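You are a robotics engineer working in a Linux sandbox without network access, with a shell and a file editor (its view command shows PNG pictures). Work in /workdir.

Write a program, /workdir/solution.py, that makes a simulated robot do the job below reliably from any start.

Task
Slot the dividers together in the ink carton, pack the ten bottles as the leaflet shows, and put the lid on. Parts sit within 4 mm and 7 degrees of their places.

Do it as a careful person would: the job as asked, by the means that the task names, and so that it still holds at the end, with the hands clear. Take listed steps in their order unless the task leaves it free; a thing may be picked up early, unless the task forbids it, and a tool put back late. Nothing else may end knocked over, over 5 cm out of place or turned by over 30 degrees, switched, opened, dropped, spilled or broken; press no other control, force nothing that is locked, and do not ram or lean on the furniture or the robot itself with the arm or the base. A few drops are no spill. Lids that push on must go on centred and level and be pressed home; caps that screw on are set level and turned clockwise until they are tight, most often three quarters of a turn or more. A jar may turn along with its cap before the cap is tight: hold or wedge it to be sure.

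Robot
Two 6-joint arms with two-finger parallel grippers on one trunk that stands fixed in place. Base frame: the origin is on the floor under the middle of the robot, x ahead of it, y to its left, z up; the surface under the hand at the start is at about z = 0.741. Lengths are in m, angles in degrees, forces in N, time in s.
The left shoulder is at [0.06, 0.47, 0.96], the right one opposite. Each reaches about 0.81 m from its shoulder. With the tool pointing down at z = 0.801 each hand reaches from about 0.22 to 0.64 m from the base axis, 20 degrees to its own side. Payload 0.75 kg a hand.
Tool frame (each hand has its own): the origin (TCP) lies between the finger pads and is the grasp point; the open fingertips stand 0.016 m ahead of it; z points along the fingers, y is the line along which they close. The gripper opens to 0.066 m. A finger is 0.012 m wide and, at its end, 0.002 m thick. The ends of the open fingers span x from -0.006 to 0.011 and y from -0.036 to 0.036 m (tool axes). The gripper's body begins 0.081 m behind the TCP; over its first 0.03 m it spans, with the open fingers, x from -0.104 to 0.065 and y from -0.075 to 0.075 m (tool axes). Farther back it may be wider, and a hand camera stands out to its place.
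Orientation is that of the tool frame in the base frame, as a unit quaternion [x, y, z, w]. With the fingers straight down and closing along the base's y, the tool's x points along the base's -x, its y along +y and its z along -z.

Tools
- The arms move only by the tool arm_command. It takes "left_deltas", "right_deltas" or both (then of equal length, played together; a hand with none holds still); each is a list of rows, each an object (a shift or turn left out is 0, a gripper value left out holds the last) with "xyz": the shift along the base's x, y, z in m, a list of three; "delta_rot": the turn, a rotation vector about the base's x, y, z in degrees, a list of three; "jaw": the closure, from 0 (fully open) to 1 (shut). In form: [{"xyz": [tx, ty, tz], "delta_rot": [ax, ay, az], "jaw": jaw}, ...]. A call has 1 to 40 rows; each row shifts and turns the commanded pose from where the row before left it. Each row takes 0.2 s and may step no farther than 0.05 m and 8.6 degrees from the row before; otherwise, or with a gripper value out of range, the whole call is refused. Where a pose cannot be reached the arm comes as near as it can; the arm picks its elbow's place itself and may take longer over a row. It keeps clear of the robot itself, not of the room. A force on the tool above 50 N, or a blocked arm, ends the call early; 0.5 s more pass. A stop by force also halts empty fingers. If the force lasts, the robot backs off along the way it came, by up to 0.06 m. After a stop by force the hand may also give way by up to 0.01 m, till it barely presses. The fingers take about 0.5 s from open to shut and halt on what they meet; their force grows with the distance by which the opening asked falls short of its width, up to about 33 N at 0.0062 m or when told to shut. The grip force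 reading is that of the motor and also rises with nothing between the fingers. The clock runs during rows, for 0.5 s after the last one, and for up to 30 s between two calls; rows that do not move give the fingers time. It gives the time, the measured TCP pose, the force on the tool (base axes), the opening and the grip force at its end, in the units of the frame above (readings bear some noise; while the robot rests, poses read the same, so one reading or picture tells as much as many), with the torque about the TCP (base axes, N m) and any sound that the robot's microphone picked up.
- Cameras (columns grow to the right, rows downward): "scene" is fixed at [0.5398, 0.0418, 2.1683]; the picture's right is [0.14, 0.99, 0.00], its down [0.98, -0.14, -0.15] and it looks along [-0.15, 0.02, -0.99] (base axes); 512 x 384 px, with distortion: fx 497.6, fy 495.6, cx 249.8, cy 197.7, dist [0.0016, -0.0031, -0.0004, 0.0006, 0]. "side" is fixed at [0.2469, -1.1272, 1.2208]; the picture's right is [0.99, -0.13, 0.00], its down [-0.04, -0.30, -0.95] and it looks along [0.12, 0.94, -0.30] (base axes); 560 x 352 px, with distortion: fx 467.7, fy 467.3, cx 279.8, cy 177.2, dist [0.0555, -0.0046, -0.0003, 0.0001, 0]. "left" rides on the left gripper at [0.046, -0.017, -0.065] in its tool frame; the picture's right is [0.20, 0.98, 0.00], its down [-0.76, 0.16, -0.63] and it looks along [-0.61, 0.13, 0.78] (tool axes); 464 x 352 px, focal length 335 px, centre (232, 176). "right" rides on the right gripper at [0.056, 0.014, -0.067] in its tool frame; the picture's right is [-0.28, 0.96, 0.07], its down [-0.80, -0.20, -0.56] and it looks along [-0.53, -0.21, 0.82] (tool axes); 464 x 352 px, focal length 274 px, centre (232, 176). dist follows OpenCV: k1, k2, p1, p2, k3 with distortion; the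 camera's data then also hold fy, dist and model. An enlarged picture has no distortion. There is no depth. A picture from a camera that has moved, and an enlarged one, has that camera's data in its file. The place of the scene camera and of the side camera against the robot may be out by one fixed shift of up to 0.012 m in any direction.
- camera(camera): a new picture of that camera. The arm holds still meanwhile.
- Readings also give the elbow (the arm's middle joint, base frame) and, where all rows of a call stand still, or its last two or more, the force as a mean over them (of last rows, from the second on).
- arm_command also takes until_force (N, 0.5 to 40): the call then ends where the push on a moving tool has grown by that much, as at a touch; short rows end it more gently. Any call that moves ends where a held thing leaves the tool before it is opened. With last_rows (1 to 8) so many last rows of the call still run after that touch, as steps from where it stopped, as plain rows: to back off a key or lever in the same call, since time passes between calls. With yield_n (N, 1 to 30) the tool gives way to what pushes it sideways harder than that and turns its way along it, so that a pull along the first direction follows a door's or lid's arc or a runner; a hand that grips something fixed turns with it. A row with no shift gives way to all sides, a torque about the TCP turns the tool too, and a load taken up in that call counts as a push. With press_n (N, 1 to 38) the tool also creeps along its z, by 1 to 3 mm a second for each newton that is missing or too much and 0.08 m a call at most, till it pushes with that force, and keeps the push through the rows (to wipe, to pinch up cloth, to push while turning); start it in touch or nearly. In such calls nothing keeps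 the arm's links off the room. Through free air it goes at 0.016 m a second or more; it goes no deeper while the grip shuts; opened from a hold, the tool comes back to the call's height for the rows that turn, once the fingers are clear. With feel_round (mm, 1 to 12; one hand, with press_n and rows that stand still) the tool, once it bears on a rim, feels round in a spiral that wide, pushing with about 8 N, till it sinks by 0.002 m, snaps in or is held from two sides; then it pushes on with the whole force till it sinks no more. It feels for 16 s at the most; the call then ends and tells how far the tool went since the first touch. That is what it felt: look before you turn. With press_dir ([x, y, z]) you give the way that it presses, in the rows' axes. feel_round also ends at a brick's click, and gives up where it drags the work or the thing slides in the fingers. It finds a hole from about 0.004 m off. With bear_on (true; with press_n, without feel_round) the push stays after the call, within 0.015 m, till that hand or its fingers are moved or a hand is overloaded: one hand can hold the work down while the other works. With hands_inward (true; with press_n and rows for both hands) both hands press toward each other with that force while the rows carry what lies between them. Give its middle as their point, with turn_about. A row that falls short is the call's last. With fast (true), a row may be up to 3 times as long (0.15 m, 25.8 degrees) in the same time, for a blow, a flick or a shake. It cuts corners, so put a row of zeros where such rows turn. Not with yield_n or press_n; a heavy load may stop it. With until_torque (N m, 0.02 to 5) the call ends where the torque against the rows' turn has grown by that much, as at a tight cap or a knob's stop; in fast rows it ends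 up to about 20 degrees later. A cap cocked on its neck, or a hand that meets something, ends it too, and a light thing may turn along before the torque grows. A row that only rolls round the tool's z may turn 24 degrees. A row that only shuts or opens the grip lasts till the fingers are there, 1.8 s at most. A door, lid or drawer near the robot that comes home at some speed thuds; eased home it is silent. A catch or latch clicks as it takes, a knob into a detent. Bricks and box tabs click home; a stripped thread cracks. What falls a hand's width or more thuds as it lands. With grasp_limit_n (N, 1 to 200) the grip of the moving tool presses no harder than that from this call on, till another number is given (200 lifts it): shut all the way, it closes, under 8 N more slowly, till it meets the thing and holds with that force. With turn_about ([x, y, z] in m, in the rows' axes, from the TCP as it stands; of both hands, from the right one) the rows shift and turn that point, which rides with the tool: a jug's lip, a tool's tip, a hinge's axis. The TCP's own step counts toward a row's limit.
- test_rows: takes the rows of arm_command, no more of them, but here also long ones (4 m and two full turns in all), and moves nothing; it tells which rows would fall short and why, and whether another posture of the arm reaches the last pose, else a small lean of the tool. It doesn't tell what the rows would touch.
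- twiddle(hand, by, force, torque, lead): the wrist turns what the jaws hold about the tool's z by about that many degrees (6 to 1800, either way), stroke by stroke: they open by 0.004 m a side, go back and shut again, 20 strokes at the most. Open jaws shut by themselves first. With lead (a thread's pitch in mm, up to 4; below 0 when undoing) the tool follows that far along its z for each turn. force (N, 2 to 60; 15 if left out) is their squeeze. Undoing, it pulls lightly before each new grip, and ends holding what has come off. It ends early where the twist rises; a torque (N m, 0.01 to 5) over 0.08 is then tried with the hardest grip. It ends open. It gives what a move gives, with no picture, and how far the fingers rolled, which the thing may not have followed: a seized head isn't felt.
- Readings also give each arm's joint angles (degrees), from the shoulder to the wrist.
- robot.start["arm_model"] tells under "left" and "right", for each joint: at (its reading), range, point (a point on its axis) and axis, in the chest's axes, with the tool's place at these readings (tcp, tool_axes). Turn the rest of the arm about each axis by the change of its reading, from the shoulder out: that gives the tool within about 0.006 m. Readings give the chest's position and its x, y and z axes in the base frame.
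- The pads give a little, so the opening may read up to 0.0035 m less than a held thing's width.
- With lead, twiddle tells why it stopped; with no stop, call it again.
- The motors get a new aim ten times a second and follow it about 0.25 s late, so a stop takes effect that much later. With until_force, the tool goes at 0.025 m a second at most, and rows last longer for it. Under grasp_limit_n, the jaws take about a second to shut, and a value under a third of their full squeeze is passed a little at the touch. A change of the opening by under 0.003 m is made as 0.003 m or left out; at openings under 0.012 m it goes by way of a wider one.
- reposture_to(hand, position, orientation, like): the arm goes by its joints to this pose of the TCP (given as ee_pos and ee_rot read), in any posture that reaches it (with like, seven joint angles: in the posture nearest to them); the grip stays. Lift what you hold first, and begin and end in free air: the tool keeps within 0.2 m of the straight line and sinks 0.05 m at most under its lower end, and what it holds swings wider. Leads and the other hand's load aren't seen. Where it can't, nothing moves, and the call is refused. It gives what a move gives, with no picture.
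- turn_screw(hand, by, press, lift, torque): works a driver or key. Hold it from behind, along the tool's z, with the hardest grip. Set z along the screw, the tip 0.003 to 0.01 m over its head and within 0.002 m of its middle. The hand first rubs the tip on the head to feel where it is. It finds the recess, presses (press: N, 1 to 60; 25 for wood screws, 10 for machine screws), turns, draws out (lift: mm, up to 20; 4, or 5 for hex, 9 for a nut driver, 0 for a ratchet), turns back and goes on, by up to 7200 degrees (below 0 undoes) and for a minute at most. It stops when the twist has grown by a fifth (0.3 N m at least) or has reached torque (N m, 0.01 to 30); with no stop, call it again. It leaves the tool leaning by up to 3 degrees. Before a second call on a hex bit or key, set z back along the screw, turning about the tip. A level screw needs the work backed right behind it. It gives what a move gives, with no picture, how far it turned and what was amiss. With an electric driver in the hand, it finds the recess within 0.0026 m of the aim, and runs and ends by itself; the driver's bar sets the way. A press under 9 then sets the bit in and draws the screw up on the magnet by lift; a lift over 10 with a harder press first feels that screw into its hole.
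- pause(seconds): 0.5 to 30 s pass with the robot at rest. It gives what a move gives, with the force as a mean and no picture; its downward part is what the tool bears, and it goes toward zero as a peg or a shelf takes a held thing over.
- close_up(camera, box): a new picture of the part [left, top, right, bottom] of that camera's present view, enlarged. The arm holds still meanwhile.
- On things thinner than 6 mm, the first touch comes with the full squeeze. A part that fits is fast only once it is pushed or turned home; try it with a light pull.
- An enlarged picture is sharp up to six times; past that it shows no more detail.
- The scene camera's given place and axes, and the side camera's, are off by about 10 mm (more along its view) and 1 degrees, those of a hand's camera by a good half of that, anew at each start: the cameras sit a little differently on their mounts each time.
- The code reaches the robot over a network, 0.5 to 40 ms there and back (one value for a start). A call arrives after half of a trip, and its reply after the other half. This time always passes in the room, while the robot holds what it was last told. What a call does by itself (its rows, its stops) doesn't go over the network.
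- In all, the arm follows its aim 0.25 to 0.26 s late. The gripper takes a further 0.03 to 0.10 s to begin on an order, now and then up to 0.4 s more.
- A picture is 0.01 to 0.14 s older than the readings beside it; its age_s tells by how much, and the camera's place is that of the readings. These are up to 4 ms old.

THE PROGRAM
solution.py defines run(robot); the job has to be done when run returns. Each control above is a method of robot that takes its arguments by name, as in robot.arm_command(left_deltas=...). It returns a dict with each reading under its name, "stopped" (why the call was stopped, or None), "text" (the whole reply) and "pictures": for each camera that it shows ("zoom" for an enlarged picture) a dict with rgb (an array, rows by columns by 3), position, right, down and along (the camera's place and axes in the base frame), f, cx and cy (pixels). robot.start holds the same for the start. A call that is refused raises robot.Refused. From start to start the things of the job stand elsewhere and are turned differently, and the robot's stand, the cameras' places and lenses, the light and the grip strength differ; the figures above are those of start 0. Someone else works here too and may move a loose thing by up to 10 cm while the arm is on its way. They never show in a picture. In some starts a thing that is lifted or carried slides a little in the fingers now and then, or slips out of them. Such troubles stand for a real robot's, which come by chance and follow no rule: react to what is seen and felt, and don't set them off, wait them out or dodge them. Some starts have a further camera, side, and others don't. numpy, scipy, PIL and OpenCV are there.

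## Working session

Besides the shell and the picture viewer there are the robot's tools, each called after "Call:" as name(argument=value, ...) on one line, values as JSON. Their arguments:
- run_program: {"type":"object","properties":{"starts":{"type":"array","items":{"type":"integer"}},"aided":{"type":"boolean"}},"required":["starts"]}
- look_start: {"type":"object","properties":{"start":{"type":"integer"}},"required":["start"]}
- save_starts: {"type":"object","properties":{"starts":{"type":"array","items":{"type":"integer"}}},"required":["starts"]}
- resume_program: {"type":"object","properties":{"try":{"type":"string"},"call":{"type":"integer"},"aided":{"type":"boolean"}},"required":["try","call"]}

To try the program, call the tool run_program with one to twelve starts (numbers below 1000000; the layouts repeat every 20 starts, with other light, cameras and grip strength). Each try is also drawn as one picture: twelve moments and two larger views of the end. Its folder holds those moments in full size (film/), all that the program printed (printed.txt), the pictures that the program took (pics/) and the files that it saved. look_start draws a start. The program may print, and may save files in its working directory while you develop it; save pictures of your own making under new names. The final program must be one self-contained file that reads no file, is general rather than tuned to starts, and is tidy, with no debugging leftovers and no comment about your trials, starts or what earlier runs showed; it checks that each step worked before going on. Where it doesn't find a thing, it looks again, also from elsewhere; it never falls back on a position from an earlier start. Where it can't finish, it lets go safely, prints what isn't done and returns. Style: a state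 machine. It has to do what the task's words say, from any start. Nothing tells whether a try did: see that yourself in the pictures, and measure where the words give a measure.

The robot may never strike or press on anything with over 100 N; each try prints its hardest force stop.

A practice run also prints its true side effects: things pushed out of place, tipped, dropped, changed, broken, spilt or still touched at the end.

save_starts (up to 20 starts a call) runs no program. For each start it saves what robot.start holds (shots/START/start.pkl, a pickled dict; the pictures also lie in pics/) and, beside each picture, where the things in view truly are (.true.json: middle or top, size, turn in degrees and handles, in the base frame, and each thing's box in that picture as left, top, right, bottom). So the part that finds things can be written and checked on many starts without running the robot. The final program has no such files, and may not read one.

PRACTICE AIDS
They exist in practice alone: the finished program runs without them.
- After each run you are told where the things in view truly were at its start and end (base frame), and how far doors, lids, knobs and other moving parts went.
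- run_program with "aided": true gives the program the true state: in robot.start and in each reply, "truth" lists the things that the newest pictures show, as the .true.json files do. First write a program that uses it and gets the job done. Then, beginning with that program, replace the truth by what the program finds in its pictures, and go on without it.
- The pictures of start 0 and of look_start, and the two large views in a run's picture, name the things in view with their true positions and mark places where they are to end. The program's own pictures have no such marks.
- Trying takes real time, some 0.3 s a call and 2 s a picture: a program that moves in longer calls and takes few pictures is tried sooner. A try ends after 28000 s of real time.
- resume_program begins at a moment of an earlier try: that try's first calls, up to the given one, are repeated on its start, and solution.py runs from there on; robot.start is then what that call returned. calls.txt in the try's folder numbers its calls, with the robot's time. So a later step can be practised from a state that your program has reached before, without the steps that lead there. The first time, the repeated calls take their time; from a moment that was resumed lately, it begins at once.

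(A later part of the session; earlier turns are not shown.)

```bash
cd /workdir && head -n 420 src/70_job*
```

```text
# --------------------------------------------------------------------------- the state machine

MOST_SETBACKS, MOST_DETOURS, MOST_TRIES = 9, 12, 9
SEEKING_PLACES = [(x, side * y) for side in (1, -1)
                  for x, y in ((0.5, 0.5), (0.3, 0.35), (0.3, 0.1), (0.55, 0.15), (0.75, 0.2))]
CALIBRATION_VIEWS = np.array([(0.24, 10, 0, 0), (0.16, 0, 0, 80), (0.16, 20, 20, -80), (0.14, 35, -20, 30),
                              (0.12, 10, -15, -130), (0.12, 30, 15, 130), (0.10, 15, 0, 0)]) * [1, DEG, DEG, DEG]
SECOND_VIEWS = np.array([(0.12, 10, 15, 60), (0.14, 20, -15, -60)]) * [1, DEG, DEG, DEG]
SWINGS = np.array([-12, 12, -24, 24, -38, 38]) * DEG
SLIPS = np.vstack([shift([0, -0.008, 0.008, 0], 0, [0, 0, 0, 0.008]), turn("y", SWINGS)])
SKEW = 17 * DEG

SEATED = spread(1, 1, 1.5, 1, 1, 0.7)
ON_EDGE = spread(1, 2, 0.3, 0.1, 0.2, 1)
IN_CELL = spread(2, 2, 0.3, 0.1, 0.1, 0.1)
HOISTED = spread(2, 2, 6, 5, 2, 2)
IN_PLACE = spread(3.8, 3.8, 3.8, 6, 6, 6)


class Job:
    """Each state is a method that does one step, checks it and returns the next state."""

    def __init__(self, robot):
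        self.robot, self.world = robot, World()
        left, right = self.arms = [Arm(robot, self.world, side) for side in ("left", "right")]
        left.partner, right.partner = right, left
        self.cameras = Cameras(robot, self.world, self.arms)
        self.planner = Planner(self.world, self.arms)
        self.inks = self.left_end = self.overview = None
        self.calibrated = self.carton_placed = self.rack_placed = self.reviewed = False
        self.move = self.way_back = self.helper = None
        self.skew = self.tries = self.setbacks = self.detours = 0

    def run(self, state):
        while state:
            try:
                state = state()
            except (Setback, self.robot.Refused) as setback:
                print(f"Setback: {setback}.")
                self.setbacks += 1
                state = self.recover if self.setbacks <= MOST_SETBACKS else self.give_up

    # What is to be done.

    def steps(self):
        """The leaflet's steps: for each the parts that it takes and their seats in the carton."""
        world, sized = self.world, self.world.sized
        steps = [([world.long_divider], sized(0, 0, [FLOOR]))]
        for slots in (SLOTS[:2], SLOTS[2:]):
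            steps.append((world.short_dividers, sized(slots, 0, FLOOR) @ turn("z", np.pi / 2)))
        for column, ink in zip(range(2, -3, -1), np.repeat(self.inks, (2, 1, 2))):
            steps.append((world.bottles_of(ink), sized(self.left_end * column * CELL_PITCH, [-21.8, 21.8], FLOOR)))
        return steps + [([world.lid], sized(0, 0, [FLOOR + BOTTLE_HEIGHT + WALL - LID_SIZE[2]]))]

    def next_step(self):
        """The loose parts and the empty seats of the first step that is not done."""
        for parts, seats in self.steps():
            empty = [seat for seat in seats
                     if not any(part.seat is not None and norm(part.seat - seat) < 0.01 for part in parts)]
            if empty:
                return [part for part in parts if part.seat is None], np.array(empty)
        return [], []

    # Looking.

    def use(self, arm):
        for other in self.arms:
            if other not in (arm, self.helper):
                other.park()

    def sight(self, arm, thing):
        """Checks that a thing is about where it is thought to be; if need be, from other sides too."""
        world, holder = self.world, self.world.holder(thing.frame.parent) or thing
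        second_looks = (self.cameras.close_look(arm, raised(thing.pose, 0.05), *view) for view in SECOND_VIEWS)
        for picture in filter(None, itertools.chain([self.cameras.from_hand(arm)], second_looks)):
            if (world.measure_with_contents(picture, holder)[thing]
                    and (holder is not world.rack or world.slide_along(picture, thing))):
                return
        world.lose(thing)
        raise Setback(f"the {thing.name} is not where it should be")

    def look_over_carton(self, arm):
        self.use(arm)
        for view in SECOND_VIEWS:
            picture = self.cameras.close_look(arm, raised(self.world.carton.pose, 0.08), *view)
            if picture:
                self.world.measure_with_contents(picture, self.world.carton)

    def survey(self):
        """Checks from above that the things on the table are still there, and looks for the others."""
        world = self.world
        self.use(None)
        picture = self.cameras.overview()
        for thing in world.riders(world.table):
            if thing is not world.leaflet and world.measure(picture, thing, NUDGED, SHOVED) == 0:
                world.lose(thing)
        world.search(picture)
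        self.inks = self.inks or world.read_leaflet(picture)
        self.overview = None if self.calibrated else picture
        return self.seek if self.calibrated else self.calibrate

    def calibrate(self):
        """Each hand looks at the things near it from many sides, which shows up its errors."""
        world = self.world
        for arm in self.arms:
            self.use(arm)
            things = [thing for thing in [world.carton, world.rack, world.lid] + world.bottles if thing.found]
            things.sort(key=lambda thing: norm((thing.pose - SHOULDERS[arm.side])[:2, 3]) - thing.shape.extent)
            near, learnt = [thing for thing in things if self.planner.nearest_arm(thing) is arm] or things[:2], 0
            for thing, view in zip(itertools.cycle(near), np.tile(CALIBRATION_VIEWS, (2, 1))):
                picture = self.cameras.close_look(arm, raised(thing.pose, 0.05), *view, with_fingers=learnt < 2)
                learnt += bool(picture and world.learn_camera(picture))
                if learnt == len(CALIBRATION_VIEWS):
                    break
            if learnt < 3:
                raise Setback(f"the {arm.side} camera does not show what the scene camera shows")
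        world.trace_table(self.overview)
        self.overview, self.calibrated = None, True
        return self.seek

    def seek(self):
        """Looks with the hands' cameras for whatever the scene camera has not shown."""
        world = self.world

        def missing():
            return [thing for thing in world.things if not thing.found and thing is not world.rack]

        for x, y in SEEKING_PLACES if world.last_loss is None else [world.last_loss] + SEEKING_PLACES:
            if missing() or not self.inks:
                arm, place = self.arms[int(y < 0)], world.table.pose @ shift(x, y, 0.03)
                self.use(arm)
                picture = self.cameras.close_look(arm, place, 0.25, 100 * (x - 0.2) * DEG)
                if picture:
                    world.search(picture)
                    self.inks = self.inks or world.read_leaflet(picture)
        if missing() or not self.inks:
            raise Setback(f"not found: {', '.join(thing.name for thing in missing()) or 'the order of the inks'}")
        return self.carry if self.is_holding() else self.choose

    def review(self):
        """Before the lid hides them, checks that no bottle has been pushed out of its place."""
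        self.look_over_carton(self.planner.nearest_arm(self.world.lid))
        worst = max(self.world.bottles, key=lambda bottle: bottle.offset_from(bottle.seat))
        self.reviewed = worst.offset_from(worst.seat) < IN_PLACE[0]
        if not self.reviewed:
            worst.seat = None
        return self.choose

    # Choosing the next move.

    def choose(self):
        world, planner = self.world, self.planner
        self.dismiss_helper()
        self.move, self.tries, planner.variety = None, 0, max(self.setbacks - 1, 0)
        if self.detours > MOST_DETOURS:
            return self.give_up
        if not self.carton_placed:
            return self.choose_work_place
        if world.long_divider.seat is None:
            self.left_end = np.sign(world.carton.pose[:2, 0] @ [0.3, 1])
        parts, seats = self.next_step()
        if not len(seats):
            return self.finish
        if not parts:
            raise Setback("the bottles on the table are not those of the leaflet")
        if parts == world.short_dividers:
            return self.choose_first_short
        if parts == [world.lid] and not self.reviewed:
            return self.review
        parts = [part for part in parts if part.frame.parent is world.carton.frame] or parts
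        self.move = (cheapest(planner.best_move(part, world.carton.frame, seats) for part in parts)
                     or planner.detour(parts, world.carton.pose @ seats))
        if not self.move:
            raise Setback(f"no {parts[0].name} is within reach")
        return self.inspect

    def choose_work_place(self):
        """Before it is packed, the carton is put where both hands can work in it."""
        world, planner = self.world, self.planner
        place, in_the_way = planner.work_place()
        if not in_the_way and np.allclose(place, world.carton.local):
            self.carton_placed = True
            return self.choose
        self.move = (planner.move_aside(in_the_way[0], reserved=place) if in_the_way
                     else planner.best_move(world.carton, world.table, place[None])
                     or planner.detour([world.carton], place[None]))
        if not self.move:
            raise Setback("the carton cannot be brought within reach")
        return self.inspect

    def choose_first_short(self):
        """Until a short divider crosses it, the slightest jolt topples the long one; so both hands work."""
        planner = self.planner
        moves = [planner.best_move(part, self.world.carton.frame, seat[None],
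                                   surcharge=lambda move: min(planner.steadying(move)[0], 100))
                 for part, seat in itertools.product(*self.next_step())]
        self.move = cheapest(moves)
        if not self.move:
            raise Setback("no short divider is within reach")
        return self.steady if self.move.cost < 100 else self.inspect

    def steady(self):
        """The other hand sets its fingers close on both sides of the long divider."""
        divider, helper = self.world.long_divider, self.move.arm.partner
        _, grip = self.planner.steadying(self.move)
        self.use(helper)
        helper.travel(divider.pose @ grip @ shift(z=-APPROACH), gap=FULL_GAP, rest=1)
        self.sight(helper, divider)
        self.helper = helper
        helper.reach(self.planner.stance(divider) @ grip, 0.028)
        helper.set_gap(0.007)
        return self.inspect

    def dismiss_helper(self):
        helper, self.helper = self.helper, None
        if helper:
            helper.set_gap(0.024)
            helper.withdraw()

    # Taking a thing up.

    def grasp_pose(self):
        return self.planner.stance(self.move.thing) @ self.move.symmetry @ self.move.grip

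    def inspect(self):
        """Looks at the thing from just before the grasp, as it may have been moved."""
        arm, thing, planned = self.move.arm, self.move.thing, self.grasp_pose()
        self.use(arm)
        arm.travel(planned @ shift(z=-APPROACH), gap=FULL_GAP, rest=1)
        self.sight(arm, thing)
        if norm((self.grasp_pose() - planned)[:3, 3]) > 0.01:
            self.detours += 1
            return self.choose
        return self.pull_rack if thing.frame.parent is self.world.rack.frame and not self.rack_placed else self.grasp

    def pull_rack(self):
        """A rack that stands right by the robot's body is drawn out a little, by the divider in it."""
        move, arm, rack, pull = self.move, self.move.arm, self.world.rack, self.planner.rack_pull()
        self.rack_placed = True
        if not pull.any():
            return self.grasp
        arm.reach(self.grasp_pose(), move.handling.opening)
        arm.set_gap(0.006)
        start, play = arm.pose, 0.005 * unit(pull)
        arm.go(shift(*pull + play) @ arm.intent, pace=0.006)
        arm.go(shift(*-play) @ arm.intent, pace=0.003)
        rack.put(self.world.table, shift(*step_between(start, arm.pose)[:2]) @ rack.local, SPOTTED)
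        arm.set_gap(move.handling.opening)
        arm.withdraw()
        return self.choose

    def grasp(self):
        move, goal = self.move, self.grasp_pose()
        lean = (move.thing.pose @ move.symmetry @ move.grip - goal)[:3, 3]
        move.arm.reach(shift(*lean) @ goal, move.handling.opening)
        if norm(lean) > 1.5 * MM:
            move.arm.settle(goal, tolerance=1 * MM, tries=3)
        base = move.thing.frame.parent
        self.way_back = move._replace(base=base, place=inv(base.pose) @ goal @ inv(move.grip), seat=None)
        self.grip()
        return self.take_up

    def grip(self):
        """Shuts the fingers; the thing then rides with the hand, squared up between the pads."""
        move = self.move
        move.arm.set_gap(0, move.handling.force)
        if move.arm.gap > move.handling.width + 3 * MM:
            raise Setback(f"the fingers have met something thicker than the {move.thing.name}")
        move.thing.put(move.arm.tool, inv(move.grip), move.handling.play, move.grip)
        self.feel_load()

    def take_up(self):
        """Lifts the thing. A divider that sticks in its slot would take the rack along."""
        arm, rack, origin = self.move.arm, self.world.rack, self.way_back.base.pose @ self.way_back.place
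        arm.go(raised(arm.intent, 0.022), pace=0.008, touching=True)
        self.feel_load()
        if self.way_back.base is rack.frame:
            self.world.measure(self.cameras.from_hand(arm), rack, NUDGED, HOISTED)
            if (inv(rack.pose) @ origin)[2, 3] < (RACK_FLOOR - 7) * MM:
                arm.go(origin @ self.move.grip, pace=0.005, touching=True)
                self.let_go()
                self.world.lose(rack)
                raise Setback("the rack came up with the divider")
        arm.go(raised(origin @ self.move.grip, CARRYING_HEIGHT))
        return self.carry

    def is_holding(self):
        move = self.move
        return move is not None and move.thing.frame.parent is move.arm.tool and move.arm.gap > move.handling.width / 4

    def feel_load(self):
        if not self.is_holding():
            raise Setback(f"the {self.move.thing.name} is not in the fingers")

    def look_at_load(self):
        """Finds out how the thing sits in the fingers, as it may have slid or swung between them.

        Of the carton, the hand that holds it sees too little for that. A thing that is being put back
        goes on its way even if it cannot be made out.
        """
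        move, world = self.move, self.world
        self.feel_load()
        if move.thing is world.carton:
            return None
        picture, places = self.cameras.from_hand(move.arm), SLIPS @ inv(move.grip)
        if move.thing is world.lid:
            handle = world.sized(z=HANDLE_HEIGHT)
            places = np.vstack([places, inv(move.grip) @ handle @ turn("x", SWINGS) @ inv(handle)])
        seen = world.measure_afresh(picture, move.thing, move.arm.tool, places, 0.08, move.handling.play, move.grip)
        if seen == 0 and move is not self.way_back:
            raise Setback(f"the {move.thing.name} does not sit in the fingers as it should")
        return picture

    # Putting a thing in its place.

    def holder(self):
        """What the held thing is to go into; None if it goes onto the table."""
        return self.world.holder(self.move.base)

    def stands_alone(self):
        """Whether the held thing is to stand on its edge without any support."""
        return self.move.thing is self.world.long_divider and self.holder() is self.world.carton

    def target(self):
        """Where the held thing is to go. At the rim it gives way to the dividers that border its seat."""
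        move, offset = self.move, np.zeros(3)
        top = (move.place @ self.world.sized(z=CARD_HEIGHT))[:, 3]
        for divider in self.world.dividers:
            frame = divider.frame
            if divider.seat is not None and frame.parent is move.base and abs(inv(frame.nominal)[1] @ top) < 0.03:
                offset += frame.nominal[:3, 1] * ((inv(frame.nominal) - inv(frame.local))[1] @ top) / 2
        offset *= ramp((move.thing.pose - move.base.pose)[2, 3], 0.02, 0.05) * (move.thing is not self.world.lid)
        return move.base.pose @ shift(*offset) @ move.place @ turn("z", self.skew)

    def place_pose(self, lift=0.0):
        """The tool pose that has the held thing so far above its place."""
        return raised(self.target() @ inv(self.move.thing.local), lift)

    def lift(self):
        return self.move.thing.pose[2, 3] - self.target()[2, 3]

    def entry(self):
        """The lift at which the held thing meets its holder's rim."""
        return self.holder().shape.height * self.world.scale - self.move.place[2, 3] if self.holder() else 0.0

    def is_in_place(self, tolerance):
        miss = to_step(inv(self.move.base.pose @ self.move.place) @ self.move.thing.pose)
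        return np.all(np.abs(miss * [1, 1, 1, 1, 1, self.move.thing not in self.world.bottles]) < tolerance)

    def look_at_holder(self, picture):
        holder = self.holder()
        if holder and self.world.measure_with_contents(picture, holder)[holder] == 0:
            raise Setback(f"the {holder.name} is not where it was")

    def watch(self, with_holder=True):
        """The other hand's camera sees the load and its holder in one picture."""
        watcher = self.move.arm.partner
        picture = (self.cameras.from_hand(watcher) if self.helper or not with_holder
                   else self.cameras.close_look(watcher, raised(self.target(), self.entry()), 0.17, 50 * DEG))
        if picture and with_holder:
            self.look_at_holder(picture)
        if picture:
            self.world.measure(picture, self.move.thing, SEATED)

    def centre(self, tries):
        self.move.arm.settle(self.place_pose(), self.move.thing.local[:3, 3], tries=tries)

    def carry(self):
        """The long divider is brought in askew, which leaves its ends much more room at the rim."""
        arm, height, self.skew = self.move.arm, CARRYING_HEIGHT - self.move.place[2, 3], 0.0
        self.feel_load()
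        if self.stands_alone():
            self.skew = min((-SKEW, SKEW), key=lambda skew: arm.strain(
                raised(self.target() @ turn("z", skew) @ self.move.grip, height)))
        arm.travel(self.place_pose(height))
        return self.align

    def align(self):
        """Brings the load to just above the rim. The lid hides the carton from the hand that holds it."""
        move, is_lid = self.move, self.move.thing is self.world.lid
        self.look_at_load()
        if is_lid:
            self.watch()
        move.arm.go(self.place_pose(self.entry() + 0.034), pace=0.01)
        move.arm.go(self.place_pose(self.entry() + 0.017), pace=0.007, rest=1)
        picture = self.look_at_load()
        if not is_lid:
            self.look_at_holder(picture)
        if is_lid or self.tries > 1:
            self.watch(with_holder=not is_lid)
            self.use(move.arm)
        move.arm.go(self.place_pose(self.entry() + 0.006), pace=0.005)
        if self.holder():
            self.centre(1 if self.skew else 6)
        return self.lower

    def lower(self):
        """Goes down in short steps, steering back over the place. Where it gains nothing, it wiggles."""
        move, entry = self.move, self.entry()
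        is_long = self.stands_alone()
        bottom = raised(move.arm.intent, (self.place_pose() - move.arm.intent)[2, 3])
        aim, trim, stuck = self.lift(), np.zeros(2), False
        while self.lift() > (entry - 0.02 if self.skew else 2.5 * MM if stuck or is_long else 1.2 * MM):
            before = self.lift()
            at_rim = before > entry - 0.008
            if stuck and before - aim > (0.009 if at_rim else 0.011 + 0.002 * min(self.tries, 5)):
                return self.back_off if at_rim or self.tries % 3 == 2 else self.ease
            aim = min(aim - 0.002, max(before - (0.006 if at_rim or stuck else 0.011), 0.0005))
            goal = move.arm.swayed(raised(bottom, aim), trim)
            if stuck and self.holder() and before - aim > 0.006:
                move.arm.wiggle(goal)
            else:
                move.arm.go(goal, pace=0.003 if at_rim else 0.005, touching=True)
            self.feel_load()
            trim = np.clip(trim + 0.4 * (self.target() - move.thing.pose)[:2, 3], -4 * MM, 4 * MM)
            stuck = before - self.lift() < 0.3 * (before - aim)
        return self.straighten if self.skew else self.stand_up if is_long else self.release
```

```bash
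cd /workdir && tail -n +421 src/70_job*
```

```text
    def straighten(self):
        """Turned straight inside the carton, the long divider brings the two into line by its ends."""
        for self.skew in (0.5 * self.skew, 0.0):
            self.move.arm.go(self.place_pose(self.lift()), touching=True, rest=1)
            self.look_at_holder(self.look_at_load())
        self.centre(3)
        return self.lower

    def count_try(self):
        self.tries += 1
        if self.tries > MOST_TRIES:
            raise Setback(f"the {self.move.thing.name} does not go in")

    def ease(self):
        """Parts that have wedged one another come free when the push is taken off."""
        self.count_try()
        wedged = self.lift()
        for rise in (0.006, 0.012, 0.018):
            if self.lift() < wedged + 0.003:
                self.move.arm.go(self.place_pose(wedged + rise), pace=0.005, touching=True, rest=1)
        self.world.measure_with_contents(self.look_at_load(), self.holder())
        self.move.arm.go(self.place_pose(self.lift()), touching=True)
        return self.lower

    def back_off(self):
        self.move.arm.go(self.place_pose(self.entry() + 0.045), pace=0.01)
        self.count_try()
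        return self.carry

    def stand_up(self):
        """The long divider stands on its edge only if it is let go without any load on it.

        The fingers stay close on both sides until it is seen to stand.
        """
        move, world = self.move, self.world
        arm, divider = move.arm, move.thing
        arm.relax()
        arm.set_gap(0, force=1, rest=3)
        arm.set_gap(0.014, force=1, rest=6)
        divider.put(move.base, move.place, ON_EDGE)
        seen = world.measure_with_contents(self.cameras.from_hand(arm), world.carton)[divider]
        stands_free = seen and abs((inv(arm.pose) @ divider.pose @ move.grip)[1, 3]) < 2.2 * MM
        if stands_free and self.is_in_place(spread(6, 1.5 + 0.2 * self.tries, 2, 2.5, 1, 0.8 + 0.1 * self.tries)):
            return self.release
        self.grip()
        arm.go(self.place_pose(0.025), pace=0.01, touching=True, rest=1)
        self.count_try()
        self.look_at_load()
        arm.go(self.place_pose(0.014), pace=0.005)
        self.centre(3)
        return self.lower

    def release(self):
        move = self.move
        arm, thing = move.arm, move.thing
        if thing is self.world.lid and self.is_holding():
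            arm.go(self.place_pose(-0.012), pace=0.004, touching=True)
            if self.lift() < -0.006:
                raise Setback("there is nothing under the lid")
            arm.go(self.place_pose(), pace=0.004, touching=True)
        arm.set_gap(move.handling.opening)
        if self.holder():
            doubt = IN_CELL if thing in self.world.bottles else ON_EDGE if self.stands_alone() else SEATED
            thing.put(move.base, move.place, doubt)
        else:
            anchor = self.world.bottle_side if thing.is_lying else IDENTITY
            thing.put(move.base, on_ground(thing.pose @ anchor) @ inv(anchor), 2 * NUDGED + KNOWN, anchor)
        arm.withdraw()
        return self.verify

    def verify(self):
        move, world = self.move, self.world
        self.sight(move.arm, move.thing)
        if move.thing in world.short_dividers and all(divider.seat is None for divider in world.short_dividers):
            self.sight(move.arm, world.long_divider)
        if move.seat is None:
            self.detours += 1
            self.carton_placed |= move.thing is world.carton
            return self.choose
        if move.thing.offset_from(move.seat) > 2.3 * MM:
            self.dismiss_helper()
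            self.look_over_carton(move.arm)
        if move.thing.offset_from(move.seat) > 3.2 * MM or not self.is_in_place(IN_PLACE):
            raise Setback(f"the {move.thing.name} does not sit right")
        move.thing.seat, self.setbacks, self.detours = move.seat, 0, 0
        return self.choose

    # After a setback, and at the end.

    def let_go(self):
        self.move.arm.set_gap(self.move.handling.opening)
        self.world.lose(self.move.thing)
        self.move.arm.withdraw()

    def put_back(self):
        """Returns the held thing to where it was taken from, so that it can be taken anew."""
        self.move, self.tries = self.way_back, 0
        return self.survey

    def recover(self):
        """Gets the working hand clear, so that everything can be looked at again."""
        move = self.move
        if self.is_holding():
            move.arm.rise()
            return self.put_back if self.setbacks % 3 == 0 or self.tries > MOST_TRIES else self.survey
        if move and move.thing.frame.parent is move.arm.tool:
            if self.is_in_place(spread(5, 5, 70, 10, 10, 10)):
                return self.release
            self.world.lose(move.thing)
        if move:
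            move.arm.set_gap(max(move.arm.gap + 0.006, move.handling.opening))
            move.arm.rise()
        self.dismiss_helper()
        return self.survey

    def carry_back(self):
        if self.is_holding():
            self.move, self.skew = self.way_back, 0.0
            self.move.arm.rise()
            self.move.arm.travel(self.place_pose(CARRYING_HEIGHT))

    def set_down(self):
        if self.is_holding():
            self.move.arm.touch_down()
            self.let_go()

    def give_up(self):
        """Puts down what is in the hand and takes the hands away, as far as each of that can be done."""
        leaving = [step for arm in self.arms for step in (arm.rise, arm.park)]
        for step in [self.carry_back, self.set_down, self.dismiss_helper] + leaving:
            try:
                step()
            except (Setback, self.robot.Refused) as setback:
                print(f"Setback: {setback}.")
        return self.report

    def finish(self):
        self.use(None)
        return self.report

    def report(self):
        world = self.world
        left = [part.name for part in world.dividers + world.bottles + [world.lid] if part.seat is None]
        print(f"Not done, not in place: {', '.join(left)}." if left else "The carton is packed and its lid is on.")


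def run(robot):
    job = Job(robot)
    job.run(job.survey)
```

```bash
cd /workdir && cat src/50_arm* src/60_plan*
```

```text
# ------------------------------------------------------------------------------------- the arms

JOINT_SIGNS = {"left": np.array([-1, 1, 1, -1, 1, -1]), "right": np.ones(6)}
LOWEST_JOINTS = np.array([-110, -70, 36, -125, 20, -165]) * DEG
HIGHEST_JOINTS = np.array([110, 68, 160, 125, 112, 165]) * DEG
FULL_GAP, APPROACH = 0.066, 0.07
PLATFORM_FRONT, PLATFORM_TOP, COLUMN_RADIUS = 0.179, 0.837, 0.112
SAG = np.array([0, -1.3, -0.5, 0, 0.2, 0]) * DEG
TOOL_PLAY = spread(0.2, 0.2, 0.2, 0.05, 0.05, 0.05)


class Setback(Exception):
    """A step did not go as planned."""


def camera_pose(shot):
    pose = np.eye(4)
    pose[:3] = np.column_stack([shot["right"], shot["down"], shot["along"], shot["position"]])
    return to_pose(to_step(pose))


def slack(reading):
    """How far friction makes the joints trail their aim; at the shoulder it grows with the reach."""
    return np.array([0.09, 0.75 + 1.05 * norm(joint_frames(reading)[-1][:2, 3]), 0.35, 0.08, 0.22, 0.09]) * DEG


def gap_between(balls, others):
    distances = norm(balls[0][..., None, :] - others[0], axis=-1)
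    return np.min(distances - balls[1][:, None] - others[1], axis=(-2, -1))


class Arm:
    """One arm with its hand and camera. Poses that go in or out are true ones, not readings."""

    def __init__(self, robot, world, side):
        self.robot, self.world, self.side, self.partner = robot, world, side, None
        belief = world.belief
        self.joints = ToolFrame(belief, Frame(belief, None, SHOULDERS[side], spread(10, 4, 1.5, 0.4, 0.4, 0)))
        self.tool = Frame(belief, self.joints, IDENTITY, TOOL_PLAY)
        self.take_readings(robot.start)
        mount = inv(self.as_read(self.joints.reading)) @ camera_pose(robot.start["pictures"][side])
        self.camera = Frame(belief, self.tool, mount, spread(5, 5, 8, 0.7, 0.7, 0.7))
        self.wish = self.heading = self.sag = self.command = None
        self.start_afresh()

    @property
    def pose(self):
        return self.tool.pose

    @property
    def intent(self):
        """Where the tool would come to rest if nothing were in its way."""
        return self.joints.frames_at(self.wish)[-1]

    def as_read(self, reading):
        """The tool pose that the robot itself reckons from joint readings."""
        return SHOULDERS[self.side] @ joint_frames(reading)[-1]

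    def start_afresh(self):
        """At the start and after a stop, the robot's command is what holds the arm where it is."""
        self.wish, self.heading, self.sag = self.joints.reading, np.zeros(6), SAG
        self.command = self.as_read(self.wish + SAG)

    def take_readings(self, reply):
        angles = np.delete(reply[f"{self.side}_joint angles"], 2) * DEG * JOINT_SIGNS[self.side]
        tool = joint_frames(angles)[-1]
        tool[:3, 3] = reply[f"{self.side}_ee_pos"] - SHOULDERS[self.side][:3, 3]
        self.joints.reading, self.gap = joints_for(tool), reply[f"{self.side}_finger_gap"]
        self.world.belief.reset(self.tool.span, TOOL_PLAY)

    # What the arm can do.

    def strain(self, poses):
        """A cost that grows toward the joints' limits, and is infinite beyond them."""
        q = self.joints.reading_for(poses)
        room = np.minimum(q - LOWEST_JOINTS, HIGHEST_JOINTS - q)
        return np.where(np.all(room > 0, axis=-1), np.sum(ramp(room, 20 * DEG, 0) ** 2, axis=-1), np.inf)

    def bearing(self, poses):
        """The direction of places as seen from the shoulder."""
        way = poses[..., :2, 3] - SHOULDERS[self.side][:2, 3]
        return np.arctan2(way[..., 1], way[..., 0])

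    def body(self, gap):
        """The hand as balls in the tool frame: their centres and radii."""
        fingers = finger_points(gap).reshape(-1, 3)
        balls = [(x, y, -93, 15) for x in (-12, 12) for y in range(-64, 65, 16)]
        balls += [(-10, 0, -125, 35), (0, 0, -160, 35), (0, 0, -200, 40),
                  (-60, 0, -125, 22), (-85, 0, -118, 29), (-100, 0, -110, 28)]
        balls = np.vstack([np.multiply(balls, MM), np.r_[(self.camera.nominal @ shift(z=-0.012))[:3, 3], 0.02]])
        return np.vstack([fingers, balls[:, :3]]), np.r_[np.zeros(len(fingers)), balls[:, 3]]

    def balls(self, reading):
        """The hand and the forearm at these joint readings, as balls in the base frame."""
        frames, (centres, radii) = self.joints.frames_at(reading), self.body(0)
        forearm = np.linspace(frames[2][:3, 3], frames[3][:3, 3], 8)
        return np.vstack([carry(frames[-1], centres[radii > 0]), forearm]), np.r_[radii[radii > 0], np.full(8, 0.04)]

    def clearance(self, poses, gap, solids):
        """The least distance from the hand, at each of these poses, to the table, the solids and the robot.

        The robot guards its own body by the pose as read, not by the true one.
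        """
        centres, radii = self.body(gap)
        points = carry(poses, centres)
        x, y, z = np.moveaxis(carry(self.as_read(self.joints.reading_for(poses)), centres), -1, 0)
        distances = [points[..., 2] - self.world.table.pose[2, 3], self.world.distance(points, solids),
                     np.maximum(x - PLATFORM_FRONT, z - PLATFORM_TOP),
                     np.hypot(x - SHOULDERS[self.side][0, 3], y - SHOULDERS[self.side][1, 3]) - COLUMN_RADIUS]
        return np.min(np.min(distances, axis=0) - radii, axis=-1)

    def elbow_room(self, poses, solids):
        """The open hand's clearance, also from the other arm as that stands now."""
        (centres, radii), partner = self.body(FULL_GAP), self.partner.balls(self.partner.joints.reading)
        apart = piecemeal(lambda part: gap_between((carry(part, centres), radii), partner), poses, 20)
        return np.minimum(self.clearance(poses, FULL_GAP, solids), apart)

    def hulls(self):
        """Convex parts of the arm, for what they hide from a camera."""
        frames, cube = self.joints.frames_at(self.joints.reading), np.column_stack(grid(*[(-1, 1)] * 3))
        parts = [np.vstack([carry(a, 0.04 * cube), carry(b, 0.04 * cube)])
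                 for a, b in itertools.pairwise([frames[1], frames[2], frames[3], self.pose @ shift(z=-0.13)])]
        for middle, half in (((0, 0, -93), (30, 77, 14)), ((-75, 0, -115), (43, 24, 28))):
            parts.append(carry(self.pose, (middle + cube * half) * MM))
        return parts + [carry(self.camera.pose @ shift(z=-0.012), 0.014 * cube)]

    def fingers(self):
        return [carry(self.pose, finger) for finger in finger_points(self.gap)]

    # Moving.

    def drive(self, wishes, gap=None, rest=0, **options):
        """Sends rows for the joint readings that are wished, allowing for each joint's sag and friction."""
        rows = []
        for wish in wishes:
            self.heading = np.where(np.abs(wish - self.wish) > 0.03 * DEG, np.sign(wish - self.wish), self.heading)
            self.sag = SAG + (self.sag - SAG) * np.exp(-np.abs(wish - self.wish).max() / (40 * DEG))
            command = self.as_read(wish + self.sag + self.heading * slack(wish))
            step = step_between(self.command, command)
            parts = 1 + int(max(norm(step[:3]) / 0.049, norm(step[3:]) / (8.5 * DEG)))
            rows += [{"xyz": (step[:3] / parts).tolist(), "delta_rot": (step[3:] / parts / DEG).tolist()}] * parts
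            self.wish, self.command = wish, command
        rows += [{}] * rest
        if gap is not None:
            rows[0] = dict(rows[0], jaw=float(np.clip(1 - gap / FULL_GAP, 0, 1)))
        for first in range(0, len(rows), 40):
            reply = self.robot.arm_command(**{f"{self.side}_deltas": rows[first:first + 40]}, **options)
            self.take_readings(reply)
            trouble = reply["stopped"] or next((key for key in reply if "out of reach" in key), None)
            if trouble:
                self.start_afresh()
                raise Setback(f"the {self.side} arm stopped: {trouble}")

    def learn(self, start, wishes):
        """Corrects the sag by how far a free move missed, unless the shoulder has merely stuck."""
        miss, heading = self.wish - self.joints.reading, self.heading[1]
        one_way = np.all(np.diff(wishes[:, 1], prepend=start[1]) * heading > -0.03 * DEG)
        followed = one_way and (self.joints.reading - start)[1] * heading > 0.3 * DEG
        miss[1] *= followed or miss[1] * heading > 0
        self.sag, self.wish = self.sag + miss, self.joints.reading

    def readings_along(self, start, end, pace):
        step = step_between(start, end)
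        count = 1 + int(max(norm(step[:3]) / pace, norm(step[3:]) / (6 * DEG)))
        parts = np.outer(np.arange(1, count + 1) / count, step)
        poses = to_pose(parts) @ start
        poses[:, :3, 3] = start[:3, 3] + parts[:, :3]
        return self.joints.reading_for(poses)

    def follow(self, readings, touching=False, **options):
        """Leads the joints through these readings. Free moves teach how far they trail their aim."""
        if np.isnan(readings).any():
            raise Setback(f"a pose is out of the {self.side} arm's reach")
        start = self.joints.reading
        self.drive(readings, **options)
        if not touching:
            if norm(step_between(self.pose, self.intent)[:3]) > 0.03:
                raise Setback(f"the {self.side} arm is held back")
            self.learn(start, np.array(readings))

    def go(self, goal, pace=0.025, **options):
        """Goes in a straight line; pace is the length of a row."""
        self.follow(self.readings_along(self.intent, goal, pace), **options)

    def swayed(self, pose, offset):
        """The pose in which the waist and the wrist, which have little friction, shift a load by a level offset."""
        out, aside = turn("z", -self.bearing(pose))[:2, :2] @ offset
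        radius = norm((pose - SHOULDERS[self.side])[:2, 3])
        return self.joints.frames_at(self.joints.reading_for(pose) + [aside / radius, 0, 0, 0, -out / 0.25, 0])[-1]

    def wiggle(self, goal, width=1.5 * MM):
        """Goes to a pose that is near, while the load is swayed to all sides."""
        poses = [self.swayed(goal, width * np.sin([2 * phase, phase])) for phase in np.linspace(0, 2 * np.pi, 13)]
        self.follow(self.joints.reading_for(np.array(poses)), touching=True)

    def settle(self, goal, tip=np.zeros(3), tolerance=0.6 * MM, tries=5):
        """Nudges a point of the tool frame to where it is at the goal, at the height that it has.

        The shoulder, which has by far the most friction, stays as it is.
        """
        allowed = np.r_[tolerance, tolerance, spread(0, 0, 1.2, 0.8, 0.8, 0.4)[2:]]
        reluctance = np.diag((np.array([1.5, 0.01, 1, 1.5, 1.5, 2]) * DEG) ** -2.0)
        for _ in range(tries):
            miss = step_between(self.pose @ shift(*tip), goal @ shift(*tip)) * [1, 1, 0, 1, 1, 1]
            if norm(miss[:2]) > 0.02:
                raise Setback(f"the {self.side} arm is held back")
            if np.all(np.abs(miss) < allowed * [1, 1, 1, 1.5, 1.5, 1]):
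                return
            twists = joint_twists(self.joints.frames_at(self.joints.reading))
            jacobian = own_steps(shift(*carry(self.pose, tip)[0]), twists) / allowed[:, None]
            nudge = np.linalg.solve(jacobian.T @ jacobian + reluctance, jacobian.T @ (miss / allowed))
            self.heading = self.heading * [1, 0, 1, 1, 1, 1]
            self.follow([self.wish + 0.8 * nudge])

    def reach(self, goal, gap):
        """Goes to a grasp; the last part of the way runs along the fingers."""
        if np.any(np.abs(to_step(inv(self.pose) @ goal @ shift(z=-APPROACH))) > spread(20, 20, 20, 10, 10, 10)):
            self.travel(goal @ shift(z=-APPROACH))
        self.go(goal @ shift(z=-0.045), gap=gap)
        self.go(goal @ shift(z=-0.027), pace=0.01)
        self.settle(goal @ shift(z=-0.027), tolerance=2 * MM)
        self.go(goal @ shift(z=-0.005), pace=0.01)
        self.go(goal, pace=0.005)
        self.settle(goal, tolerance=1 * MM, tries=3)

    def relax(self):
        """Leaves the shoulder to its friction, so that the hand does not sink when it lets go."""
        self.heading = self.heading * [1, 0, 1, 1, 1, 1]
        self.drive([self.wish], rest=1)

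    def withdraw(self):
        """Backs away along the fingers, and opens them wide once they are clear."""
        self.wish, start = self.joints.reading, self.pose
        self.go(start @ shift(z=-0.05), pace=0.01)
        self.go(start @ shift(z=-APPROACH), gap=FULL_GAP, rest=2)

    def travel(self, goal, room=0.025, **options):
        """Goes to a pose in free air, over whatever stands between."""
        start, held = self.intent, self.world.riders(self.tool)
        solids, routes = self.world.solids(*held), []
        for rise, inward in itertools.product((0, 0.02, 0.04, 0.07, 0.11), (0, 25 * DEG)):
            level = max(start[2, 3], goal[2, 3]) + rise
            ends = [raised(end, min(level - end[2, 3], 2 * rise)) for end in (start, goal)]
            up, down = self.readings_along(start, ends[0], 0.03), self.readings_along(ends[1], goal, 0.03)
            swing = self.joints.reading_for(ends[1]) - up[-1]
            if np.isnan(np.vstack([up, swing, down])).any():
                continue
            count = 2 + int(np.max((np.abs(swing) + 2 * inward) / (np.array([4, 4, 6, 6, 6, 7]) * DEG)))
            share = np.arange(1, count + 1)[:, None] / count
            across = up[-1] + share * swing + np.sin(np.pi * share) * inward * np.array([0, -0.8, 1, 0, -0.2, 0])
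            poses = self.joints.frames_at(across)[-1]
            clearance = self.elbow_room(poses, solids).min()
            for thing in held:
                skin = carry(poses @ thing.local, self.world.scale * skin_of(thing.shape))
                clearance = min(clearance, self.world.distance(skin, solids).min())
            routes.append((clearance, np.vstack([up, across, down]) if rise else across))
            if clearance >= room:
                break
        clearance, readings = max(routes, key=lambda route: route[0], default=(0, None))
        if clearance <= 2 * MM:
            raise Setback(f"the {self.side} arm has no free way")
        self.follow(readings, **options)

    def rise(self):
        """Goes straight up until the hand and its load are above the things."""
        height = self.world.table.pose[2, 3] + 0.17 - self.pose[2, 3]
        if height > 0:
            self.wish = self.joints.reading
            readings = self.readings_along(self.pose, raised(self.pose, height), 0.01)
            readings = readings[np.isfinite(readings).all(axis=1)]
            if len(readings):
                self.follow(readings, touching=True)

    def touch_down(self):
        """Goes straight down until something bears the hand or its load."""
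        while self.pose[2, 3] - self.intent[2, 3] < 0.008:
            self.go(raised(self.intent, -0.005), touching=True)

    def park(self):
        """Goes to the robot's side, clear of the other arm and of the scene camera's view."""
        side = np.sign(SHOULDERS[self.side][1, 3])
< truncated lines 284-321 >
...cture.cover(hull, 1.2 * MM + 1.5 * doubt)
        return picture

    def from_hand(self, arm, with_fingers=False):
        shot = self.shot(arm.side)
        arm.joints.reading = joints_for(inv(SHOULDERS[arm.side]) @ camera_pose(shot) @ inv(arm.camera.nominal))
        if with_fingers:
            fingers = Thing(self.world, "fingers", OPEN_FINGERS, arm.tool)
            self.world.measure(Picture(shot, arm.camera), fingers, restarts=40)
        return self.develop(shot, arm.camera)

    def close_look(self, arm, place, *view, with_fingers=False):
        """Takes a hand to a viewpoint for a picture of a place; None if it has no such viewpoint."""
        goal = None if self.world.riders(arm.tool) else arm.viewpoint(place, *view)
        if goal is None:
            return None
        arm.travel(goal, room=0.04, gap=FULL_GAP, rest=1)
        return self.from_hand(arm, with_fingers)

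    def overview(self):
        """The scene camera's whole view at nearly three times its plain sharpness."""
        corners = itertools.product((0, 0.328, 0.656), repeat=2)
        tiles = [self.shot("scene", left, top, 0.344) for left, top in corners]
        return self.develop(stitch(self.shot("scene"), tiles), self.scene)


# ------------------------------------------------------------------------------------ planning

CARRYING_HEIGHT = 0.106
HALF_TURNS = turn("z", np.array([0, np.pi]))
ANY_TURN = turn("z", np.arange(0, 360, 10) * DEG)

BETWEEN_PADS = spread(4, 0.1, 5, 0.3, 8, 0.25)
DANGLING = spread(4, 0.5, 5, 5, 6, 2)

Handling = namedtuple("Handling", "grips costs symmetries width opening force play")
Move = namedtuple("Move", "cost arm thing handling grip symmetry base place seat")


def pinch(places, tilts):
    """Tool poses with the middle of the pads at these places, leaning by so many degrees in the pads' plane."""
    return places @ turn("y", -tilts * DEG) @ POINTING_DOWN @ shift(-2.7 * MM, 0, -8 * MM)


def cheapest(moves):
    return min(filter(None, moves), key=lambda move: move.cost, default=None)


class Planner:
    """Chooses the arm, the grip and the place for each move.

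    With a variety above zero it also takes grips that are not the cheapest.
    """

    def __init__(self, world, arms):
        self.world, self.arms = world, arms
        self.variety = 0

    def handlings(self, thing, packing):
        """The ways to hold a thing."""
        world, sized = self.world, self.world.sized
        tilts = np.arange(-40, 41, 10)
        if thing in world.bottles:
            low, best, high = (45, 55, 115) if thing.is_lying else (-20, 10, 35 if packing else 60)
            tilts = np.arange(low, high + 1, 5)
            yield Handling(pinch(sized(z=BOTTLE_HEIGHT - 9.5), tilts), ((tilts - best) / 20) ** 2,
                           HALF_TURNS if thing.is_lying else ANY_TURN, 2 * CAP_RADIUS * MM, 0.036, 200, BETWEEN_PADS)
            if thing.is_lying and not packing:
                heights, tilts = grid((40, 28, 16), np.arange(45, 140, 10))
                costs = 1 + ((tilts - 65) / 30) ** 2 + ((heights - 40) / 15) ** 2
                yield Handling(pinch(sized(z=heights), tilts), costs,
                               HALF_TURNS, 2 * BODY_RADIUS * MM, 0.052, 200, BETWEEN_PADS)
        elif thing is world.carton:
            side, along, tilts = grid(np.arange(4), (0, -30, 30, -60, 60), np.arange(-50, 51, 10))
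            on_end = side % 2
            places = turn("z", side * np.pi / 2) @ sized(
                along / (1 + 1.4 * on_end), (np.where(on_end, *CARTON_SIZE[:2]) - WALL) / 2, CARTON_SIZE[2] - 13)
            yield Handling(pinch(places, tilts), (tilts / 35) ** 2 + (along / 20) ** 2 + 1.5 * on_end,
                           HALF_TURNS, WALL * MM, 0.02, 15, DANGLING)
        elif thing is world.lid:
            rolls, tilts = grid(tilts, tilts)
            costs = (tilts / 20) ** 2 + (rolls / 12) ** 2
            yield Handling(pinch(sized(z=HANDLE_HEIGHT) @ turn("x", rolls * DEG), tilts), costs,
                           HALF_TURNS, 2 * HANDLE_RADIUS * MM, 0.03, 200, DANGLING)
        else:
            offset, opening = (0, 0.028) if thing is world.long_divider else (-20, 0.016)
            yield Handling(pinch(sized(offset, 0, CARD_HEIGHT - 12), tilts), (tilts / 20) ** 2,
                           HALF_TURNS, CARD_THICKNESS * MM, opening, 200, BETWEEN_PADS)

    def stance(self, thing):
        """The pose of a thing, with a divider that leans in its slot taken as upright."""
        return raised(on_ground(thing.pose), thing.pose[2, 3]) if thing in self.world.dividers else thing.pose

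    def awkwardness(self, arm, tools, gap, solids, lift=CARRYING_HEIGHT):
        """The cost of taking a thing up, or putting it down, at each of these tool poses."""
        roll = np.nan_to_num(arm.joints.reading_for(tools)[..., [3, 5]])
        cost = (arm.strain(tools) + arm.strain(tools @ shift(z=-APPROACH))
                + arm.strain(raised(tools, lift)) + np.sum((roll / [0.8, 2.2]) ** 2, axis=-1))
        possible = np.isfinite(cost)
        if possible.any():
            way = tools[possible][:, None] @ shift(z=-np.array([0, 0.02, APPROACH]))
            clearance = piecemeal(lambda part: arm.clearance(part, gap, solids), way, 40).min(axis=1)
            cost[possible] += np.where(clearance > 1.5 * MM, 4 * ramp(clearance, 9 * MM, 1.5 * MM) ** 2, np.inf)
        return cost

    def best_move(self, thing, base, places, extra=0.0, surcharge=None):
        """The cheapest Move of a thing to one of the places on a base frame, or None.

        Further costs may be given: extra for each place, and surcharge as a function of the Move.
        """
        packing = base is self.world.carton.frame
        solids, best, bar = self.world.solids(thing), None, np.inf
        for arm, handling in itertools.product(self.arms, self.handlings(thing, packing)):
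            taking = self.awkwardness(arm, self.stance(thing) @ handling.symmetries @ handling.grips[:, None],
                                      handling.opening, solids)
            taking += (handling.costs + self.variety * RANDOM.random(len(taking)))[:, None]
            taking += self.variety * (RANDOM.random() + RANDOM.random(len(handling.symmetries)))
            for k in np.argsort(taking.min(axis=1)):
                if taking[k].min() + np.min(extra) >= bar:
                    break
                ends = places[:, None] @ handling.symmetries
                costs = (taking[k].min() + np.reshape(extra, (-1, 1))
                         + self.awkwardness(arm, base.pose @ ends @ handling.grips[k], handling.opening, solids))
                choice = np.unravel_index(costs.argmin(), costs.shape)
                move = Move(costs[choice], arm, thing, handling, handling.grips[k],
                            handling.symmetries[taking[k].argmin()], base, ends[choice],
                            places[choice[0]] if packing else None)
                if surcharge and move.cost < bar:
                    move = move._replace(cost=move.cost + surcharge(move))
                if move.cost < bar:
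                    best, bar = move, move.cost
        return best

    def steadying(self, move):
        """The cost, and the grip on the long divider, for the other hand to keep it up during a move."""
        helper, divider = move.arm.partner, self.world.long_divider
        along, tilts, flips = grid((-85, -75, -45, 45, 75, 85), np.arange(-50, 51, 5), (0, np.pi))
        grips = pinch(self.world.sized(along, 0, CARD_HEIGHT - 6) @ turn("z", flips), tilts)
        tools = divider.pose @ grips
        costs = self.awkwardness(helper, tools, 0.028, self.world.solids(divider), lift=0) + (tilts / 50) ** 2
        end = move.base.pose @ move.place @ move.grip
        worker = [move.arm.balls(move.arm.joints.reading_for(pose)) for pose in
                  [end @ shift(z=-APPROACH), *raised(end, np.linspace(0, CARRYING_HEIGHT, 4))]]
        for k in np.flatnonzero(np.isfinite(costs)):
            apart = min(gap_between(helper.balls(helper.joints.reading_for(tools[k])), balls) for balls in worker)
            costs[k] += 6 * ramp(apart, 0.06, 0.015) ** 2 if apart > 0.015 else np.inf
        return costs.min(), grips[costs.argmin()]

    def rack_pull(self):
        """The shift that takes the rack far enough from the robot's body for a hand to get at all dividers."""
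        rack = self.world.rack
        arm, away = self.nearest_arm(rack), rack.pose[:3, 1] * np.sign(rack.pose[0, 1])
        handling = next(self.handlings(self.world.short_dividers[0], True))
        places = [self.stance(divider) @ handling.symmetries for divider in self.world.riders(rack.frame)]
        for length in (0, 0.02, 0.033):
            tools = [shift(*(length - 0.008) * away) @ place @ handling.grips[:, None] for place in places]
            if all(self.awkwardness(arm, choices, handling.opening, []).min() < 4 for choices in tools):
                break
        return length * away

    def effort(self, arm, places, tilts):
        """The cost of working above places with the best of these outward tilts."""
        above = shift(places[..., 0, 3], places[..., 1, 3], self.world.table.pose[2, 3] + 0.18)
        above = above @ turn("z", arm.bearing(places))
        return np.min([arm.strain(pinch(above, tilt)) + (tilt / 25) ** 2 for tilt in tilts], axis=0)

    def nearest_arm(self, thing):
        return min(self.arms, key=lambda arm: norm((thing.pose - SHOULDERS[arm.side])[:2, 3]))

    def crowding(self, shape, places, solids):
        """How near the solids come to a shape that is put at each of these places on the table."""
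        def nearest(backs):
            points = carry(backs, skin)
            points[..., 2] = 1 * MM
            return distance_to(shape, points).min(axis=1)

        distances, backs = np.full(len(places), 0.2), inv(places @ stretch(self.world.scale))
        for other, pose in solids:
            near = norm(places[:, :2, 3] - pose[:2, 3], axis=1) < shape.extent + other.extent + 0.06
            skin = carry(pose, skin_of(other)[::2])
            distances[near] = np.minimum(distances[near], piecemeal(nearest, backs[near], 50000 // len(skin)))
        return distances

    def work_place(self):
        """Where on the table the carton is best packed, and the bottles that are in the way there.

        Both hands have the most room in a carton that points about 30 degrees past the helping arm's shoulder.
        """
        world = self.world
        x, y, yaw = grid(np.arange(0.25, 0.48, 0.02), np.arange(-0.16, 0.17, 0.02), np.arange(0, 180, 15) * DEG)
        places = np.vstack([[world.carton.frame.local], shift(x, y) @ turn("z", yaw)])
        slots = places[:, None] @ world.sized(SLOTS[:2])
        cells = places[:, None] @ world.sized(*grid((-2 * CELL_PITCH, 2 * CELL_PITCH), (-22, 22)))
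        cost = (2 * self.effort(self.nearest_arm(world.rack), slots, [0]).max(axis=1)
                + self.effort(self.nearest_arm(world.lid), places, [0]))
        helper = self.nearest_arm(world.rack).partner
        cost += 50 * (np.abs(np.sin(yaw_of(places) - helper.bearing(places))) - 0.5) ** 2
        for arm in self.arms:
            share = np.mean([self.nearest_arm(bottle) is arm for bottle in world.bottles])
            cost += (0.3 + 2 * share) * self.effort(arm, cells, range(0, 31, 5)).clip(max=20).mean(axis=1)
        margin = world.inside_table(carry(places, border(*CARTON_SIZE[:2], 300) * MM * world.scale)).min(axis=1)
        cost += np.where(margin > 8 * MM, 2 * ramp(margin, 0.035, 0.008) ** 2, np.inf)
        cost[0] -= 1.5
        places, cost = places[np.isfinite(cost)], cost[np.isfinite(cost)]
        if not len(places):
            raise Setback("there is no place on the table where both hands reach the carton")
        room = self.crowding(CARTON, places, world.solids(world.carton, *world.bottles))
        bottles = [bottle for bottle in world.bottles if bottle.found]
        in_the_way = np.array([self.crowding(CARTON, places, [(bottle.shape, bottle.pose)]) < 0.012
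                               for bottle in bottles])
        cost += np.where(room > 0.012, ramp(room, 0.04, 0.012), 100) + 0.8 * in_the_way.sum(axis=0)
        return places[cost.argmin()], list(itertools.compress(bottles, in_the_way[:, cost.argmin()]))

    def move_aside(self, thing, goals=None, reserved=None):
        """A Move of a thing to a free spot on the table, from which one grip can take it on to a goal.

        A bottle that lies is set upright, or failing that is laid down with its cap toward the robot.
        """
        world = self.world
        yaws = [0] if thing in world.bottles and not thing.is_lying else np.arange(0, 180, 30) * DEG
        x, y, yaw = grid(np.arange(0.22, 0.66, 0.025), np.arange(-0.6, 0.62, 0.025), yaws)
        places = shift(x, y) @ turn("z", yaw)
        solids = world.solids(thing) + ([] if reserved is None else [(CARTON, reserved)])
        room = self.crowding(thing.shape, places, solids)
        margin = world.inside_table(carry(places, skin_of(thing.shape))).min(axis=1)
        way = norm(places[:, :2, 3] - thing.pose[:2, 3], axis=1)
        efforts = [self.effort(arm, places, [tilt]) + (0 if goals is None else self.effort(arm, goals, [tilt]).min())
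                   for arm in self.arms for tilt in range(0, 31, 5)]
        is_free = (room > 0.018) & (margin > 0.02) & (way > 0.03)
        cost = np.where(is_free, 2 * np.min(efforts, axis=0) + 2 * ramp(room, 0.06, 0.018) + way, np.inf)
        choices = [(places, cost)]
        if thing.is_lying:
            choices.append((places @ turn("z", 105 * DEG) @ inv(world.bottle_side),
                            np.where(np.minimum(room, margin) > 0.06, cost + 4 * np.abs(yaw - 75 * DEG), np.inf)))
        for places, cost in choices:
            order = np.argsort(cost)[:np.isfinite(cost).sum()]
            for first in range(0, min(len(order), 100 * len(yaws) + 200), 30):
                some = order[first:first + 30]
                move = self.best_move(thing, world.table, places[some], cost[some])
                if move:
                    return move
        return None

    def detour(self, things, goals):
        """A Move after which one of these things is easier to get at: of the thing, or of a bottle beside it."""
        world = self.world
        move = cheapest(self.move_aside(thing, goals) for thing in things if thing not in world.dividers)
        neighbours = [(min(self.crowding(bottle.shape, bottle.pose[None], [(thing.shape, thing.pose)])[0]
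                           for thing in things), bottle)
                      for bottle in world.riders(world.table) if bottle in world.bottles and bottle not in things]
        for distance, bottle in sorted(neighbours, key=lambda entry: entry[0]):
            if not move and distance < 0.08:
                move = self.move_aside(bottle, reserved=on_ground(things[0].pose))
        return move
```

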